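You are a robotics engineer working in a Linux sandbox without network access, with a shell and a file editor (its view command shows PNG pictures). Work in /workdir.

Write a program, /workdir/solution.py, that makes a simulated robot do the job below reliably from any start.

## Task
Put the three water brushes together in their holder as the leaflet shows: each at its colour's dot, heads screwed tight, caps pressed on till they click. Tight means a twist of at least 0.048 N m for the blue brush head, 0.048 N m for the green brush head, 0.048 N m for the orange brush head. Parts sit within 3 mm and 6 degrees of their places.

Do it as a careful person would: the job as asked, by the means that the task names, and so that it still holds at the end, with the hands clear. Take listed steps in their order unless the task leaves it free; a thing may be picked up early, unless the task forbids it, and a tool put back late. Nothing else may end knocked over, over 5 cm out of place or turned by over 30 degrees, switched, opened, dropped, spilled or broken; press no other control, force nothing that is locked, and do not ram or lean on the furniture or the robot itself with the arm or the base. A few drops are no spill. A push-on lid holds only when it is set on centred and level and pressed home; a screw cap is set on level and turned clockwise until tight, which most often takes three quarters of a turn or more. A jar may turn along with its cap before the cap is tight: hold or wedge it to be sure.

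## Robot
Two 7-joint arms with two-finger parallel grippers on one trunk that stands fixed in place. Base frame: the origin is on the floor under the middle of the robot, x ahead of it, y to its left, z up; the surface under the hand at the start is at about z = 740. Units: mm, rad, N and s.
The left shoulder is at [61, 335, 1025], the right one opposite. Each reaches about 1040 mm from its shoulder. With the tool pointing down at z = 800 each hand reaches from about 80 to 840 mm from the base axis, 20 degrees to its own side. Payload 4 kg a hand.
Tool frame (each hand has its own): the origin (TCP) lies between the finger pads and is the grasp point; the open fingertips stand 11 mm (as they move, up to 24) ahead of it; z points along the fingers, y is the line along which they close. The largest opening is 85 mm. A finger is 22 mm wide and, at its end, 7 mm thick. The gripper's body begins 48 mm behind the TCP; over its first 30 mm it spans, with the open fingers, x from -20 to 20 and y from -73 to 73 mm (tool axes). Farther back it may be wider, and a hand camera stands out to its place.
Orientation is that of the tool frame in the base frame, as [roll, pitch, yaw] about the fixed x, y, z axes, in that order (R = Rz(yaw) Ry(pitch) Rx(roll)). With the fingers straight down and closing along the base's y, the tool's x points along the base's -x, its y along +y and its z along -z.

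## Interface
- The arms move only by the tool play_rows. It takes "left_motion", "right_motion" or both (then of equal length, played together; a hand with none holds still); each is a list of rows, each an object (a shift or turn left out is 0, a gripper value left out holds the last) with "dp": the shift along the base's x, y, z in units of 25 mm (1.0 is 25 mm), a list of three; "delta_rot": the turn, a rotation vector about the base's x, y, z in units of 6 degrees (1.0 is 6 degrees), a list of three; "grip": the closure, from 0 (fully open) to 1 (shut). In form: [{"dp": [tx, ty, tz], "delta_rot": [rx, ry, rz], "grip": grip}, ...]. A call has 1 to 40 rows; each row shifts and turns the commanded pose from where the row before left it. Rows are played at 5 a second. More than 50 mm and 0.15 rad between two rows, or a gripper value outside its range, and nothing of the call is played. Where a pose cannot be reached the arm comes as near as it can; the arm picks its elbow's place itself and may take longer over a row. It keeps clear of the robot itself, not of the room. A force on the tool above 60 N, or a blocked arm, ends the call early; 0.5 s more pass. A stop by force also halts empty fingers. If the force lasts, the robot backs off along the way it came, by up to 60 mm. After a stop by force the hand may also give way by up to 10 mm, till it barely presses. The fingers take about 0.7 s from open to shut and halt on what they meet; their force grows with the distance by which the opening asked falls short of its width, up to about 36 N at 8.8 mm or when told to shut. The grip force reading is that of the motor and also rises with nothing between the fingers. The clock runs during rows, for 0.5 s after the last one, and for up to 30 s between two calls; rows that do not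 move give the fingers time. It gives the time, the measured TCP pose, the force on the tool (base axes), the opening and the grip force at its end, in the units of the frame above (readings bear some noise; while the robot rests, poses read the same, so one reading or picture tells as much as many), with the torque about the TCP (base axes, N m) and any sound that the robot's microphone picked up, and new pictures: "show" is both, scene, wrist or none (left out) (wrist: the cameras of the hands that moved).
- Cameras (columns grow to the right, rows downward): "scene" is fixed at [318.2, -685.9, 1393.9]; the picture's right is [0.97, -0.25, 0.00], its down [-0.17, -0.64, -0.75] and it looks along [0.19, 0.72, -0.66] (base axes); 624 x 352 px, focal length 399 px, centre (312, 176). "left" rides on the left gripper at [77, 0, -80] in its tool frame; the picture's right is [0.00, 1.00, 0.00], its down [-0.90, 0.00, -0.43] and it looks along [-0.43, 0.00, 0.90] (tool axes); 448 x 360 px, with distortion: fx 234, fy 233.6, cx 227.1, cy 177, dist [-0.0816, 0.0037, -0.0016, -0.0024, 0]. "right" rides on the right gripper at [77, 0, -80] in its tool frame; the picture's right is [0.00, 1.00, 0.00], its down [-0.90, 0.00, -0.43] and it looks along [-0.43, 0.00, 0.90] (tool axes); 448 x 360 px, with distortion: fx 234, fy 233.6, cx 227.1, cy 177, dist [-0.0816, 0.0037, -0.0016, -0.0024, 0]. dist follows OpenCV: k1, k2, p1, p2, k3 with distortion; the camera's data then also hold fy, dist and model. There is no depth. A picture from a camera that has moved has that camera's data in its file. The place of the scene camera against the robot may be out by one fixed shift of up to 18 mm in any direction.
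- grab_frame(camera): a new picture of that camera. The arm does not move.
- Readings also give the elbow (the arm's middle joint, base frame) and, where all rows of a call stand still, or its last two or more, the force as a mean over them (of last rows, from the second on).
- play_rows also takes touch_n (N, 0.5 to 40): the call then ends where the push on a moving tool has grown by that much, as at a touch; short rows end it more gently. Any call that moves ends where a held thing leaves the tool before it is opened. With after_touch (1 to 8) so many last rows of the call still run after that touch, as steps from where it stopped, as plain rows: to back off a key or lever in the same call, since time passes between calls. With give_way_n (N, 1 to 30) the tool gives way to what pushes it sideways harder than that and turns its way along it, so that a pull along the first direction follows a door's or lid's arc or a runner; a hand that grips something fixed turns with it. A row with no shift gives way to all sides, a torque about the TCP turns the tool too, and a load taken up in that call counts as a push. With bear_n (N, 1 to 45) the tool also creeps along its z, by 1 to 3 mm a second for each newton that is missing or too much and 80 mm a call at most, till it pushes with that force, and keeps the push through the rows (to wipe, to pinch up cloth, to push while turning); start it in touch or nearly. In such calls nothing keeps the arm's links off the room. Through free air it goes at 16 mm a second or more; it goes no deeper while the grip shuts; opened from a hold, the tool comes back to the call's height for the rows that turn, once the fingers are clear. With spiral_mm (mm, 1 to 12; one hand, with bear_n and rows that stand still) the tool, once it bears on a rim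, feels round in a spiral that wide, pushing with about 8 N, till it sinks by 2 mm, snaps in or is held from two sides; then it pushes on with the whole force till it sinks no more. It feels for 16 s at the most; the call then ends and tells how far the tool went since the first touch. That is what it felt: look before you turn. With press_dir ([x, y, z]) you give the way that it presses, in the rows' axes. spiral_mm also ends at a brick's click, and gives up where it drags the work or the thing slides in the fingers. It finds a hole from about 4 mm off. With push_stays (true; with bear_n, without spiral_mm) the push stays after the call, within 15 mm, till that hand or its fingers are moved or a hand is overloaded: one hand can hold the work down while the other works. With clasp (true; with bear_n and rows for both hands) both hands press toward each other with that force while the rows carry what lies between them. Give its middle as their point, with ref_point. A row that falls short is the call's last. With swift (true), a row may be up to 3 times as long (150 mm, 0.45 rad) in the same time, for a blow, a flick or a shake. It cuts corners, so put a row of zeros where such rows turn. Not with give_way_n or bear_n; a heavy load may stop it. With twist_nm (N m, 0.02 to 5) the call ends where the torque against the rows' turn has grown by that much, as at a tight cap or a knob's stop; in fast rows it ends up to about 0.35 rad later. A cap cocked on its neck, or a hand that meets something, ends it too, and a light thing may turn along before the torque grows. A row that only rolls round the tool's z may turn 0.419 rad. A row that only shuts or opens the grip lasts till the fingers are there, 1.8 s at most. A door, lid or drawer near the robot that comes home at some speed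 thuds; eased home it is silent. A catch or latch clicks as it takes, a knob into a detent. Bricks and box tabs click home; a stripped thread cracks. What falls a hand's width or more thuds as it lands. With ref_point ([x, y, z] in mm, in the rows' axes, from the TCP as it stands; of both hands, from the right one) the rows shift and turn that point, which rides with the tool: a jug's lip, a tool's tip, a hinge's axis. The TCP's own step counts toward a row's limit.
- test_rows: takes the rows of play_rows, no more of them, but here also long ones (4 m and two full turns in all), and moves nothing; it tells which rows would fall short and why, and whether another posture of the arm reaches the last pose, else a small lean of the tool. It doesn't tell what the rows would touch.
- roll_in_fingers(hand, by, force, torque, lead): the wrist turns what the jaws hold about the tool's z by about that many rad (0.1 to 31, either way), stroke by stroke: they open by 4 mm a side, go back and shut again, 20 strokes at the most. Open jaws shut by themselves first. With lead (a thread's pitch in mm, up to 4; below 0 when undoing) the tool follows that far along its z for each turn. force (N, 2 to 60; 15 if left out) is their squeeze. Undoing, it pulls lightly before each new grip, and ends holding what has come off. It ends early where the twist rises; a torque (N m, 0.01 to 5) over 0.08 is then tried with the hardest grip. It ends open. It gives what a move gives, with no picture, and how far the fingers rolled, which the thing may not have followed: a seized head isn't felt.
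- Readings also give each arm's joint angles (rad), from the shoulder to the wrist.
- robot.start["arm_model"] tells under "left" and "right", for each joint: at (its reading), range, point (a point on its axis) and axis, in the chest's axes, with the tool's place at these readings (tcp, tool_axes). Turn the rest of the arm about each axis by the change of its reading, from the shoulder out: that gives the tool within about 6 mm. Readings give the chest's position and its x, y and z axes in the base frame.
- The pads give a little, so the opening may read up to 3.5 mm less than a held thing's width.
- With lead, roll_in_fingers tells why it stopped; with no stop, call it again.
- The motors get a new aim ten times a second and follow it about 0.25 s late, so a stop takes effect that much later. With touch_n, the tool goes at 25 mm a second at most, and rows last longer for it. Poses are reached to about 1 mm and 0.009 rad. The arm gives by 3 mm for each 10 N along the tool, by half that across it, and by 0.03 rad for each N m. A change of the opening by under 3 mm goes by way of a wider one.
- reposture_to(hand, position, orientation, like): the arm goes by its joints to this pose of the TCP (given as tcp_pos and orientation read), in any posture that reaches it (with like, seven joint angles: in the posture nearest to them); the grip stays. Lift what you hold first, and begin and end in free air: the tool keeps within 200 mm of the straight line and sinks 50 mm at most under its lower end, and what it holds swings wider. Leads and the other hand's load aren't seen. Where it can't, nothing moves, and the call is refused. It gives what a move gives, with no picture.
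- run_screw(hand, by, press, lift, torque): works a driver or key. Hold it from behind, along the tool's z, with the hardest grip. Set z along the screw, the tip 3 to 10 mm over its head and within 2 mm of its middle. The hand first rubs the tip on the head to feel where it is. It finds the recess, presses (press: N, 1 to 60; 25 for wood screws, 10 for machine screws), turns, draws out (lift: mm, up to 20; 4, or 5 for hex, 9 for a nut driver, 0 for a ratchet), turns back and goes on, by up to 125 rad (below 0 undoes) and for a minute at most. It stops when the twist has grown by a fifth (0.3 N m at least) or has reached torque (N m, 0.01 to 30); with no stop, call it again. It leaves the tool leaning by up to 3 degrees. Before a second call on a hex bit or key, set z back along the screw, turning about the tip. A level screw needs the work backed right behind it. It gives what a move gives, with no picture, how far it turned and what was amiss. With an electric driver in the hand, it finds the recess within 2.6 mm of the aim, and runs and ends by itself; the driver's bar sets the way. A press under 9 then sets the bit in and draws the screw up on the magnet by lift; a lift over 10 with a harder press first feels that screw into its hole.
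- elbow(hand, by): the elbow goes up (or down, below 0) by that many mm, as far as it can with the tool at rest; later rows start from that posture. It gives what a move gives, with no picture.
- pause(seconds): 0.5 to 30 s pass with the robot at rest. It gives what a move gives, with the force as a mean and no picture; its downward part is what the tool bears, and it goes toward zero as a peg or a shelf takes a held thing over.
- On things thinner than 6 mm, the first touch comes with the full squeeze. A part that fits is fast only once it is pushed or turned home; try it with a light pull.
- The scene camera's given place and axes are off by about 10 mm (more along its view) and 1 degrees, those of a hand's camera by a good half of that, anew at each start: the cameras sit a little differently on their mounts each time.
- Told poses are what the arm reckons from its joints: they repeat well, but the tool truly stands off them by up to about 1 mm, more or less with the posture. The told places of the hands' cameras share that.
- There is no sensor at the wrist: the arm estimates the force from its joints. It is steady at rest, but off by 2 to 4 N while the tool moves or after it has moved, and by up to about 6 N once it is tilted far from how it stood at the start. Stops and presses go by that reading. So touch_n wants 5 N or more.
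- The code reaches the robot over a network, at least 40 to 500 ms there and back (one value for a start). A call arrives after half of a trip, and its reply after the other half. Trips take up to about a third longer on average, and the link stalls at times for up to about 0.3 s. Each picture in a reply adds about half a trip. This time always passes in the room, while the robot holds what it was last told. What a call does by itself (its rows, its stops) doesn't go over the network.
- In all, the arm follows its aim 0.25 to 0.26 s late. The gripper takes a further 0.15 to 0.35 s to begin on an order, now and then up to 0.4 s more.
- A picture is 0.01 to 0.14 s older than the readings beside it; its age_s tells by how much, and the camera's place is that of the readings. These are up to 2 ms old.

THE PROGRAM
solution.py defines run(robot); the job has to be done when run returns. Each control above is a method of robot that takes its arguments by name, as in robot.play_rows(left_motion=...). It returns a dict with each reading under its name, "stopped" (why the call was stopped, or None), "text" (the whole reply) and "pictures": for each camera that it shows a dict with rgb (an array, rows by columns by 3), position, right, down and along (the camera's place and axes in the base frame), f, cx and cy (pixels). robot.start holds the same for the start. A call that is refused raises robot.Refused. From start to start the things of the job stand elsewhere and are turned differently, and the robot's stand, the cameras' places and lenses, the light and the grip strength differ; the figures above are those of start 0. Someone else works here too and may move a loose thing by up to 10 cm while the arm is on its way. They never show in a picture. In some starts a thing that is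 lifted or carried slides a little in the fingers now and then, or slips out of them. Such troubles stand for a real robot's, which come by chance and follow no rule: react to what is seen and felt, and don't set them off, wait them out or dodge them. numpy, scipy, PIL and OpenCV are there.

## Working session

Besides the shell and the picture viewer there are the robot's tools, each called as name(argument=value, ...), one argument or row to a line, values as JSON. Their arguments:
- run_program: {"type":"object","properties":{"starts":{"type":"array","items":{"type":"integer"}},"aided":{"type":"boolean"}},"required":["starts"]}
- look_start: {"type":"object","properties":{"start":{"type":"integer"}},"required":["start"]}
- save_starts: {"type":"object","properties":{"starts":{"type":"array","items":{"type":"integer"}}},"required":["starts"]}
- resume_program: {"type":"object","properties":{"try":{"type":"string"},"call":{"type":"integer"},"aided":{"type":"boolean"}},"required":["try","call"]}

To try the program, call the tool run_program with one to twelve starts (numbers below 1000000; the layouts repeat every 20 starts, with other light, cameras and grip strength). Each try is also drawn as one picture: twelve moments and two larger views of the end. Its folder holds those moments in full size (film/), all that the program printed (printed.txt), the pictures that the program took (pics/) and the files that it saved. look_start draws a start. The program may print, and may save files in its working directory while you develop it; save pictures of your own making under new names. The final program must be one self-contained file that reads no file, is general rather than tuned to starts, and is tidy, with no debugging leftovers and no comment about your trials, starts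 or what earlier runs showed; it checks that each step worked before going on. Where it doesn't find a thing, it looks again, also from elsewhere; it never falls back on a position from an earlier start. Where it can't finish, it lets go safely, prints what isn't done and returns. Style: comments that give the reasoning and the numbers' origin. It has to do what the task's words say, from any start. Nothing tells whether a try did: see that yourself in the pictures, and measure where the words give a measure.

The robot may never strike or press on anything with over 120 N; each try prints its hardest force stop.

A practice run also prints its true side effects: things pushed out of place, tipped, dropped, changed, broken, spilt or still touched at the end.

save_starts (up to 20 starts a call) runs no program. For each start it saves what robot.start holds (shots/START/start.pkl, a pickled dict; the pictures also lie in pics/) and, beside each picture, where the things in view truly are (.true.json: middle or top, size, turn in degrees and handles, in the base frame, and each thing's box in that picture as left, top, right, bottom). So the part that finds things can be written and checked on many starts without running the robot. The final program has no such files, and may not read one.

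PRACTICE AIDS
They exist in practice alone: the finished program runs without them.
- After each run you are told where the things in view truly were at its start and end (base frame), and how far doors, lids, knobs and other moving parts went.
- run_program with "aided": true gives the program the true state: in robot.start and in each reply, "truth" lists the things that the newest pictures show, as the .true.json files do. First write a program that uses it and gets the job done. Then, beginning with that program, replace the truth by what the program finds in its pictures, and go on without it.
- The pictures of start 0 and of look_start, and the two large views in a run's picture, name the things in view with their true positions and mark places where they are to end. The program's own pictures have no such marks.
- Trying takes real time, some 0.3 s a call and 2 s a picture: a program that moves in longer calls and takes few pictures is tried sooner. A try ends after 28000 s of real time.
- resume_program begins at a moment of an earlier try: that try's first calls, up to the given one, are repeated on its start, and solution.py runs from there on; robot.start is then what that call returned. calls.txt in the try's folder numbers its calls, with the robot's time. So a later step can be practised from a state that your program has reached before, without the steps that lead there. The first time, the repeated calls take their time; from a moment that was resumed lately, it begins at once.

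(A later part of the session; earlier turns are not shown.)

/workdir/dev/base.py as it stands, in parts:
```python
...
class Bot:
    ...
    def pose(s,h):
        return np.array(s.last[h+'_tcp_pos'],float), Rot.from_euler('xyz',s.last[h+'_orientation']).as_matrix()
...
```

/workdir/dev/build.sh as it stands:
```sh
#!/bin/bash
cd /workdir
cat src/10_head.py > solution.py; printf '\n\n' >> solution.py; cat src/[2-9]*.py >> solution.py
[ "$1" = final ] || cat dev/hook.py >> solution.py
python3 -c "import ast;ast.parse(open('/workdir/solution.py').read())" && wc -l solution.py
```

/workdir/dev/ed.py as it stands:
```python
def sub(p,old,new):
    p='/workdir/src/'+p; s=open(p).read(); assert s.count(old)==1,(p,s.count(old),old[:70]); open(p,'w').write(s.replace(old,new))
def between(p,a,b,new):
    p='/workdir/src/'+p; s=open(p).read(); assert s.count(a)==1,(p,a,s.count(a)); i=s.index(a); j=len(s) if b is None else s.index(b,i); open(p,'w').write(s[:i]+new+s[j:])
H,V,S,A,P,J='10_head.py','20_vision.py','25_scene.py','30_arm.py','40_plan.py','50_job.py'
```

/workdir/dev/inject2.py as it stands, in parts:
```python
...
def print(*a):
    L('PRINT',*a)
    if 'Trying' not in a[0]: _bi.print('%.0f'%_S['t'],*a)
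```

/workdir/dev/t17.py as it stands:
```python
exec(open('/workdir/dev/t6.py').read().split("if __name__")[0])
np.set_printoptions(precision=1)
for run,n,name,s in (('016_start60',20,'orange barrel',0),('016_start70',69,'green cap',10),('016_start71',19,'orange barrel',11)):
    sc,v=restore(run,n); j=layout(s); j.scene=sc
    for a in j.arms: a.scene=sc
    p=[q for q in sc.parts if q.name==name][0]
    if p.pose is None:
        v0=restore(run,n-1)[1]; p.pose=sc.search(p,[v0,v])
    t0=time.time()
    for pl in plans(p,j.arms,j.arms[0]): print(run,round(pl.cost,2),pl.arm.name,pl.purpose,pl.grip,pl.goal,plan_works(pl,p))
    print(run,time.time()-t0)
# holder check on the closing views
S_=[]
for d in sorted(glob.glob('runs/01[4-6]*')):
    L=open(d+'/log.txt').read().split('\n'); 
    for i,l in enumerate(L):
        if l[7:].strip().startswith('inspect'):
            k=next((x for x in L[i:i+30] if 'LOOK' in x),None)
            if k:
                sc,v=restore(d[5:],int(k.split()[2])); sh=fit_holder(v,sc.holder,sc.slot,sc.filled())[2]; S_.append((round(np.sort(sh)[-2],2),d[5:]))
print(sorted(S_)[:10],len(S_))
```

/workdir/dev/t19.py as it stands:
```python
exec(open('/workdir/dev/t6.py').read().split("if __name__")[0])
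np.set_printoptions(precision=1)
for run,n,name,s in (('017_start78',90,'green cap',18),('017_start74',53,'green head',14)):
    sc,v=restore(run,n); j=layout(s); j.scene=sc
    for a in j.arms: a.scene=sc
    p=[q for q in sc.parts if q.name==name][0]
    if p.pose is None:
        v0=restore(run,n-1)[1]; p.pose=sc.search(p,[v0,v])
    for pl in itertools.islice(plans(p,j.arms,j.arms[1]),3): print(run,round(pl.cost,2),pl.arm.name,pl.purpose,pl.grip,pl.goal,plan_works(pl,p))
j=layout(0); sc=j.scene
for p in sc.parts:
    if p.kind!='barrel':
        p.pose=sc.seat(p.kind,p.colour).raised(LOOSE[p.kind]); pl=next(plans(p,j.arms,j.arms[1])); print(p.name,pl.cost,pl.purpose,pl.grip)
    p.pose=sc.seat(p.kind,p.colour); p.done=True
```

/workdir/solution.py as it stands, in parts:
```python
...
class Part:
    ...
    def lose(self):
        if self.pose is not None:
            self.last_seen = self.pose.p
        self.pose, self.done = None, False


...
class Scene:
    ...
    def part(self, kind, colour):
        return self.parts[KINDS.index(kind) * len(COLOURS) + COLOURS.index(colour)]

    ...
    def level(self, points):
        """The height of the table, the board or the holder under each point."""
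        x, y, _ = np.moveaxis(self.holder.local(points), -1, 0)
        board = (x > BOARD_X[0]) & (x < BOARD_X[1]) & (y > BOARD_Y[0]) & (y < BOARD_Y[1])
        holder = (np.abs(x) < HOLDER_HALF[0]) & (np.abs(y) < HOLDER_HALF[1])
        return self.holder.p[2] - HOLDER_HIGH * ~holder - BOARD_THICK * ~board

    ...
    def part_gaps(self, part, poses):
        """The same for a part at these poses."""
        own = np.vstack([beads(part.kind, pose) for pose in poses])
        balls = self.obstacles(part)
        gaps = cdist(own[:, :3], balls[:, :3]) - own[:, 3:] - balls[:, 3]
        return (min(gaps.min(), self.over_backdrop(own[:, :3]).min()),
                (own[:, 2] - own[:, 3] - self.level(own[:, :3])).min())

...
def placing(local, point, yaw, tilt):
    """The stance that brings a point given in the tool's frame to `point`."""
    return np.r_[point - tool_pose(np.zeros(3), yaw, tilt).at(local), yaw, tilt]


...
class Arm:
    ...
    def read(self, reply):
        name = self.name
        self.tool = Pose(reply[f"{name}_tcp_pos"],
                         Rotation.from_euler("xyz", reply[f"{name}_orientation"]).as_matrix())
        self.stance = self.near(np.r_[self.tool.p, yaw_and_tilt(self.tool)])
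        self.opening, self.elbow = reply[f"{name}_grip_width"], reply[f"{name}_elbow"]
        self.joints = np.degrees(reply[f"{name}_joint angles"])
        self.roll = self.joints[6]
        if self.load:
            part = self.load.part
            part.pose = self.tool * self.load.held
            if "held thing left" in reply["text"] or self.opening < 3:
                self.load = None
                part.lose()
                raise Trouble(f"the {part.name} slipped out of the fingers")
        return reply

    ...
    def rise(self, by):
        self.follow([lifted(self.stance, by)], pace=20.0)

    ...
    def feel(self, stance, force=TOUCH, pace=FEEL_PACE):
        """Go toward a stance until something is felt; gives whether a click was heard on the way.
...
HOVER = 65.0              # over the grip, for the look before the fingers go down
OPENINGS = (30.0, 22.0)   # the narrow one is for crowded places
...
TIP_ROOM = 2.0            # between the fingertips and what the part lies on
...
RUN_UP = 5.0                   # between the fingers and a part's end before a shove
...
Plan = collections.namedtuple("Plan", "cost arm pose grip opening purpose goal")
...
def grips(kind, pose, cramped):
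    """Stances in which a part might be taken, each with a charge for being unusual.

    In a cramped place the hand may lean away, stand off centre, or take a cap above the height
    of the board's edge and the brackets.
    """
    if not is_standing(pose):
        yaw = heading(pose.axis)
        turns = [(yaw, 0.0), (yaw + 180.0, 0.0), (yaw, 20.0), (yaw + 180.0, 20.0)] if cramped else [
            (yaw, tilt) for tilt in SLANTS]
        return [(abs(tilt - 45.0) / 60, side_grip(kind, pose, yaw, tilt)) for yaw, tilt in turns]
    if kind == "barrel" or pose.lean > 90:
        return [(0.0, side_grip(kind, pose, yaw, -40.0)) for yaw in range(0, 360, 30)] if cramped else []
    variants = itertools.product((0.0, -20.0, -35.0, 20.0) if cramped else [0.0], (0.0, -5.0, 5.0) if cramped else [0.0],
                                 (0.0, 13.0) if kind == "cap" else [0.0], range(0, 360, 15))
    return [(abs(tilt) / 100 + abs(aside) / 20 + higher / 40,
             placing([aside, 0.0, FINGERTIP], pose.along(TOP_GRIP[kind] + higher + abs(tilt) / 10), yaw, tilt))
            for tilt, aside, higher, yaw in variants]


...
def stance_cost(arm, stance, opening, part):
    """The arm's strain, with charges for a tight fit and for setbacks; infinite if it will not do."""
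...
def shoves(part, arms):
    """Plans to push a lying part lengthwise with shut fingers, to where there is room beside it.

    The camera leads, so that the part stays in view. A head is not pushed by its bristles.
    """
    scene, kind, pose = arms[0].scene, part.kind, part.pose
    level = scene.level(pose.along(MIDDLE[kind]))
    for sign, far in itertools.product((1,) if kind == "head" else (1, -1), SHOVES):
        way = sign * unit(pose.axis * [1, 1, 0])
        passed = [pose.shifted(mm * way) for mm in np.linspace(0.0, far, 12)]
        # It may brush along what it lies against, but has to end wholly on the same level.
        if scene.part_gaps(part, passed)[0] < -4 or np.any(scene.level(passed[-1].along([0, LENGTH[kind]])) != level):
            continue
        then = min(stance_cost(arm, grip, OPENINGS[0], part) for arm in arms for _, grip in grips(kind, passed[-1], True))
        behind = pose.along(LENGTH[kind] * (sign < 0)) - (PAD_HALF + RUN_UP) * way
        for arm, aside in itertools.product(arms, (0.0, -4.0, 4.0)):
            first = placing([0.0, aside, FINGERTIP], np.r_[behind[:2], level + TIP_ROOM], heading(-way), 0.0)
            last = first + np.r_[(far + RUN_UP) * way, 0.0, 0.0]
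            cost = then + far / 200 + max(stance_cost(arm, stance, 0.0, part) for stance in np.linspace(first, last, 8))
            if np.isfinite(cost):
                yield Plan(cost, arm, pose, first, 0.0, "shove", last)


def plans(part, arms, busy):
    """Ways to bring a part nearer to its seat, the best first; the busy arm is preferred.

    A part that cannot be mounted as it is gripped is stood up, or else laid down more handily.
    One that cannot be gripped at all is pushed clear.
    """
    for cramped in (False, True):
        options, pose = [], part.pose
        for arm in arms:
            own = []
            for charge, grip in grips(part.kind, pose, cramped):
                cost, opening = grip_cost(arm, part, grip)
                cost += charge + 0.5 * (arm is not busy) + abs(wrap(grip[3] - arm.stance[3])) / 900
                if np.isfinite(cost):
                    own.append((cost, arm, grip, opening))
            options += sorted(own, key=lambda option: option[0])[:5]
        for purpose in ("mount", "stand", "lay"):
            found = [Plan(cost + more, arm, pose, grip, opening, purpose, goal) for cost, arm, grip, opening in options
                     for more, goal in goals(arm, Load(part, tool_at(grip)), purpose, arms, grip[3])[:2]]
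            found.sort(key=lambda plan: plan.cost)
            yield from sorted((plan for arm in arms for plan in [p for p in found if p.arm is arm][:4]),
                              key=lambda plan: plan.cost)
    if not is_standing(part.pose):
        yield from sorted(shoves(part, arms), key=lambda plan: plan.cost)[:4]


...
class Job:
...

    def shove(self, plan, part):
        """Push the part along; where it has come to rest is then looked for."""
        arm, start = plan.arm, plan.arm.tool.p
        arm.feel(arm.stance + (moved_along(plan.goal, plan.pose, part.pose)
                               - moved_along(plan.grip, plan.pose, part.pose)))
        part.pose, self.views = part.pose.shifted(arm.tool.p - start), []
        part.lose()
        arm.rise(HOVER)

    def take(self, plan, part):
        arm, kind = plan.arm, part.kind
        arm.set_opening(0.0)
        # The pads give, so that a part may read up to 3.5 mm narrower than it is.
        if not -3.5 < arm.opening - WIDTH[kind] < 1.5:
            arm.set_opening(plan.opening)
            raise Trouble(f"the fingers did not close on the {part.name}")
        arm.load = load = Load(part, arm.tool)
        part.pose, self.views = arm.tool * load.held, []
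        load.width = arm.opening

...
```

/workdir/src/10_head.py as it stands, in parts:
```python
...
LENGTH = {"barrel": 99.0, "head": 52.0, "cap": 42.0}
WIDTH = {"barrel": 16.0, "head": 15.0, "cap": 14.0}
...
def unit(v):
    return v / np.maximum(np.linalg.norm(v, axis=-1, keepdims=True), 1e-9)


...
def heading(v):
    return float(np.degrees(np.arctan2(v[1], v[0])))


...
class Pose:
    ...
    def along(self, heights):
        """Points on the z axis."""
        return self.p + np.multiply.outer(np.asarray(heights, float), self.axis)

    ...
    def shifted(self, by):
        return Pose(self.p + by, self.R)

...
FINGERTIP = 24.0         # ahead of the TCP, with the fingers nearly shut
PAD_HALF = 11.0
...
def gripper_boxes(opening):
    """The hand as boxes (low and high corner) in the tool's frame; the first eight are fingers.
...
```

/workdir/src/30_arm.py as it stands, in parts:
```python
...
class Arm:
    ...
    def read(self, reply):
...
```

```bash
cd /workdir; cat > /tmp/e.py <<'E'
exec(open('/workdir/dev/ed.py').read())
between(H,"def gripper_boxes(opening):","                             ((-45, -30, -350)",'''def gripper_boxes(opening):
    """The hand as boxes (low and high corner) in the tool's frame; the first eight are fingers.

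    The tips draw back on an arc as they open, to 11 mm at the full opening. What the fingers
    sweep in closing on a part counts as hand too, or they might take a second thing with it.
    """
    half, tip = opening / 2, FINGERTIP - (opening - 12.0) ** 2 / 410.0
    one_side = [(x, half, half + thick, back, front) for x, thick, back, front in (
        (PAD_HALF, 8, tip - 16, tip), (14, 17, -14, tip - 16), (20, 28, -32, -14), (20, min(41, 73 - half), -48, -32))]
    one_side += [(PAD_HALF, WIDTH["barrel"] / 2, half, -14, FINGERTIP), (20, WIDTH["barrel"] / 2, half, -48, -14)]
    boxes = [np.sort([(-x, side * inner, back), (x, side * outer, front)], axis=0)
             for x, inner, outer, back, front in one_side for side in (-1, 1)]
    return np.array(boxes + [((-20, -73, -78), (20, 73, -48)),          # knuckles and palm
''')
E
python3 /tmp/e.py; python3 dev/t6.py > /tmp/after.txt; diff <(cut -d' ' -f1-30 /tmp/before.txt | sed 's/ [0-9.]*$//') <(sed 's/ [0-9.]*$//' /tmp/after.txt) | grep '^[<>]' | sort -k2,2n -s | cut -c1-150 | head -30; python3 dev/t19.py; python3 dev/t17.py | head -9
```

```text
< 0 [535. -30.] lm1.0/30 lm1.1/40 lm1.1/30 rm0.7/0 rm0.7/0 rm0.7/0 rm0.6/0 rm0.7/0 rm0.7/0
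> 0 [535. -30.] lm1.0/30 lm1.1/40 lm1.1/30 rm0.7/0 rm0.8/0 rm0.7/0 rm0.6/0 rm0.7/0 rm0.7/0
< 1 [485. -80.] lm0.9/40 lm1.1/40 lm0.9/40 rm0.9/0 rm0.7/0 rm0.7/0 rm0.7/0 rm0.8/0 rm0.6/0
> 1 [485. -80.] lm0.9/40 lm1.1/40 lm0.9/40 rm0.9/0 rm0.7/0 rm0.7/0 rm0.7/0 rm1.4/0 rm0.6/0
< 3 [485.  20.] lm0.9/40 lm1.0/40 lm1.1/40 rm0.7/0 rm0.7/0 rm0.7/0 rm0.6/0 rm0.6/0 rm0.6/0
> 3 [485.  20.] lm0.9/40 lm1.0/40 lm1.1/40 rm0.7/0 rm0.7/0 rm0.8/0 rm0.6/0 rm0.6/0 rm0.6/0
< 4 [435.  70.] lm0.9/40 lm1.2/50 lm2.3/40 rm1.0/0 rm0.7/0 lm1.2/0 rm0.7/0 rm0.6/0 rm0.6/0
> 4 [435.  70.] lm0.9/40 lm1.2/50 lm2.3/40 rm1.0/0 rm0.8/0 lm1.2/0 rm0.7/0 rm0.6/0 rm0.6/0
< 5 [435. -30.] lm0.8/40 lm1.1/40 lm1.0/40 rm1.1/0 rm0.7/0 rm0.7/0 rm0.6/0 rm1.0/0 rm0.6/0
> 5 [435. -30.] lm0.8/40 lm1.1/40 lm1.0/40 rm1.1/0 rm0.7/0 rm0.7/0 rm0.6/0 rm1.4/0 rm0.6/0
< 7 [535. -30.] lm1.0/30 lm1.1/40 lm1.1/30 rm0.7/0 rs0.8/-20 rm0.7/0 rm0.8/0 rm0.6/0 rm0.6/0
> 7 [535. -30.] lm1.0/30 lm1.1/40 lm1.1/30 rm0.7/0 rs0.8/-20 rm0.7/0 rm0.8/0 rm0.6/0 rm0.7/0
< 9 [485.  70.] lm1.5/40 lm1.2/40 lm1.6/40 rm0.7/0 rm0.7/0 rm1.0/0 rm0.6/0 rm0.6/0 rm0.8/0
> 9 [485.  70.] lm1.5/40 lm1.2/40 lm1.6/40 rm0.7/0 rm0.7/0 rm1.0/0 rm0.6/0 rm0.6/0 rm0.9/0
< 12 [535.  70.] lm1.1/40 lm1.2/40 lm1.3/40 rm0.7/0 rm0.8/0 rm1.1/0 rm0.7/0 rm0.8/0 rm1.1/0
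> 12 [535.  70.] lm1.1/40 lm1.2/40 lm1.3/40 rm0.7/0 rm0.8/0 rm1.1/0 rm1.1/0 rm0.8/0 rm1.1/0
< 15 [585. -80.] lm1.4/30 lm1.2/30 lm1.3/30 rm0.7/0 rm0.7/0 rm0.7/0 rm0.7/0 rm1.2/0 rm0.7/0
> 15 [585. -80.] lm1.4/30 lm1.2/30 lm1.3/30 rm0.7/0 rm0.7/0 rm0.9/0 rm0.7/0 rm1.2/0 rm0.8/0
< 16 [535.  70.] lm1.1/40 lm1.2/40 lm1.3/40 rm0.7/0 rm0.8/0 rm1.1/0 rm0.6/0 rm0.8/0 rm1.2/0
> 16 [535.  70.] lm1.1/40 lm1.2/40 lm1.3/40 rm0.7/0 rm0.8/0 rm1.1/0 rm0.6/0 rm0.8/0 rm1.3/0
< 17 [535. 120.] lm1.1/40 lm1.4/40 lm1.7/40 rm0.7/0 rm1.0/0 rm1.3/0 rm2.7/0n rm1.1/0 lm1.6/0
> 17 [535. 120.] lm1.1/40 lm1.4/40 lm1.7/40 rm0.7/0 rm1.0/0 rm1.3/0 rm2.8/0n rm1.1/0 lm1.6/0
orange head 0.705183932216205 mount [535. -90. 891.   0.   0.]
green head 0.7007619911088507 mount [535. -30. 891.   0.   0.]
blue head 0.6972663375921346 mount [535.  30. 891.   0.   0.]
orange cap 0.6224023265466649 mount [535.  -90.  907.5 345.    0. ]
green cap 0.6178928520657054 mount [535.  -30.  907.5   0.    0. ]
blue cap 0.659123099932917 mount [535.   30.  907.5   0.    0. ]
016_start60 1.32 left shove [ 450.8  179.8  783.  -178.9    0. ] [ 540.8  181.6  783.  -178.9    0. ] True
016_start60 1.35 left shove [581.8 182.4 783.    1.1   0. ] [491.8 180.6 783.    1.1   0. ] True
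016_start60 1.69 left shove [ 450.7  183.8  783.  -178.9    0. ] [ 540.7  185.6  783.  -178.9    0. ] True
016_start60 1.73 left shove [581.7 186.4 783.    1.1   0. ] [491.7 184.6 783.    1.1   0. ] True
016_start60 0.3535304069519043
016_start70 2.74 left shove [504.  -30.9 783.8   5.3   0. ] [469.2 -34.1 783.8   5.3   0. ] True
016_start70 2.74 right shove [504.  -30.9 783.8   5.3   0. ] [469.2 -34.1 783.8   5.3   0. ] True
016_start70 0.288745641708374
016_start71 0.04049491882324219
```

```bash
cd /workdir; dev/build.sh final; awk 'length>118 {print FILENAME":"FNR": "length": "$0}' src/*.py | cut -c1-200; python3 -m pyflakes solution.py 2>&1 | head; grep -nE "start [0-9]|trial|run [0-9]|earlier|seen in" solution.py | head; for n in $(grep -oE "^(def |class )?[A-Za-z_][A-Za-z_0-9]*|^    def [a-z_]*" solution.py | awk '{print $NF}' | sort -u); do c=$(grep -cw "$n" solution.py); [ $c -le 1 ] && echo unused $n; done
```

```text
1850 solution.py
src/10_head.py:171: 119:         (PAD_HALF, 8, tip - 16, tip), (14, 17, -14, tip - 16), (20, 28, -32, -14), (20, min(41, 73 - half), -48, -32))]
src/40_plan.py:47: 121:     variants = itertools.product((0.0, -20.0, -35.0, 20.0) if cramped else [0.0], (0.0, -5.0, 5.0) if cramped else [0.0],
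src/40_plan.py:154: 122:         then = min(stance_cost(arm, grip, OPENINGS[0], part) for arm in arms for _, grip in grips(kind, passed[-1], True))
src/40_plan.py:159: 120:             cost = then + far / 200 + max(stance_cost(arm, stance, 0.0, part) for stance in np.linspace(first, last, 8))
src/40_plan.py:181: 119:             found = [Plan(cost + more, arm, pose, grip, opening, purpose, goal) for cost, arm, grip, opening in options
python3.13: No module named pyflakes
unused Parts
unused Units
unused __mul__
unused run
```

```bash
cd /workdir; cat > /tmp/e.py <<'E'
exec(open('/workdir/dev/ed.py').read())
between(H,"    one_side = [(x, half, half + thick","    boxes = [np.sort(",'''    core = WIDTH["barrel"] / 2
    one_side = [(PAD_HALF, half, half + 8, tip - 16, tip), (14, half, half + 17, -14, tip - 16),
                (20, half, half + 28, -32, -14), (20, half, min(half + 41, 73), -48, -32),
                (PAD_HALF, core, half, -14, FINGERTIP), (20, core, half, -48, -14)]
''')
between(P,"    variants = itertools.product((0.0, -20.0","    return [(abs(tilt) / 100",'''    tilts, asides = ((0.0, -20.0, -35.0, 20.0), (0.0, -5.0, 5.0)) if cramped else ([0.0], [0.0])
    variants = itertools.product(tilts, asides, (0.0, 13.0) if kind == "cap" else [0.0], range(0, 360, 15))
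''')
between(P,"        # It may brush along what it lies against","def plans(part",'''        ends = passed[-1].along([0.0, LENGTH[kind]])
        # It may brush along what it lies against, but has to end wholly on the same level.
        if scene.part_gaps(part, passed)[0] < -4 or np.any(scene.level(ends) != level):
            continue
        then = min(stance_cost(arm, grip, OPENINGS[0], part)
                   for arm in arms for _, grip in grips(kind, passed[-1], cramped=True))
        behind = pose.along(LENGTH[kind] * (sign < 0)) - (PAD_HALF + RUN_UP) * way
        for arm, aside in itertools.product(arms, (0.0, -4.0, 4.0)):
            first = placing([0.0, aside, FINGERTIP], np.r_[behind[:2], level + TIP_ROOM], heading(-way), 0.0)
            last = first + np.r_[(far + RUN_UP) * way, 0.0, 0.0]
            cost = max(stance_cost(arm, stance, 0.0, part) for stance in np.linspace(first, last, 8))
            if np.isfinite(cost + then):
                yield Plan(cost + then + far / 200, arm, pose, first, 0.0, "shove", last)


''')
sub(P,'''            found = [Plan(cost + more, arm, pose, grip, opening, purpose, goal) for cost, arm, grip, opening in options
''','''            found = [Plan(cost + more, arm, pose, grip, opening, purpose, goal)
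                     for cost, arm, grip, opening in options
''')
between(J,"    def shove(self, plan, part):","        part.lose()\n        arm.rise(HOVER)",'''    def shove(self, plan, part):
        """Push the part toward the camera's side; where it comes to rest is then looked for."""
        arm = plan.arm
        push = np.linalg.norm(plan.goal - plan.grip) * unit(arm.tool.R[:, 0] * [1, 1, 0])
        arm.feel(arm.stance + np.r_[push, 0.0, 0.0])
        part.pose, self.views = part.pose.shifted(push), []
''')
sub(J,'''    def take(self, plan, part):
        arm, kind''','''    def take(self, plan, part):
        """Shut the fingers on the part; the opening tells whether they have it."""
        arm, kind''')
E
python3 /tmp/e.py; python3 - <<'E'
import numpy as np,re
def boxes(d):
    g={}; exec(open(d+'/10_head.py').read(),g); return g['gripper_boxes']
a,b=boxes('/tmp/src_before'),boxes('/workdir/src')
for o in (0,22,30,85): print(np.allclose(a(o)[:8],b(o)[:8]),np.allclose(a(o)[8:],b(o)[12:]))
E
python3 dev/t17.py | head -3; dev/build.sh; cat dev/inject2.py >> solution.py; sed -n 165,185p src/10_head.py
```

```text
True True
True True
True True
True True
016_start60 1.32 left shove [ 450.8  179.8  783.  -178.9    0. ] [ 540.8  181.6  783.  -178.9    0. ] True
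016_start60 1.35 left shove [581.8 182.4 783.    1.1   0. ] [491.8 180.6 783.    1.1   0. ] True
016_start60 1.69 left shove [ 450.7  183.8  783.  -178.9    0. ] [ 540.7  185.6  783.  -178.9    0. ] True
1921 solution.py

    The tips draw back on an arc as they open, to 11 mm at the full opening. What the fingers
    sweep in closing on a part counts as hand too, or they might take a second thing with it.
    """
    half, tip = opening / 2, FINGERTIP - (opening - 12.0) ** 2 / 410.0
    core = WIDTH["barrel"] / 2
    one_side = [(PAD_HALF, half, half + 8, tip - 16, tip), (14, half, half + 17, -14, tip - 16),
                (20, half, half + 28, -32, -14), (20, half, min(half + 41, 73), -48, -32),
                (PAD_HALF, core, half, -14, FINGERTIP), (20, core, half, -48, -14)]
    boxes = [np.sort([(-x, side * inner, back), (x, side * outer, front)], axis=0)
             for x, inner, outer, back, front in one_side for side in (-1, 1)]
    return np.array(boxes + [((-20, -73, -78), (20, 73, -48)),          # knuckles and palm
                             ((-45, -30, -350), (45, 30, -78)),         # round body and wrist,
                             ((-30, -45, -350), (30, 45, -78)),         # as two boxes
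                             ((40, -17, -130), (103, 17, -70)),         # camera on its stalk
                             ((30, -47, -178), (80, 47, -140)),         # housing above it
                             ((-60, -18, -130), (-40, 18, -80))], float)  # plug opposite


def box_corners(boxes):
    pick = np.array(list(itertools.product((0, 1), repeat=3)))
```

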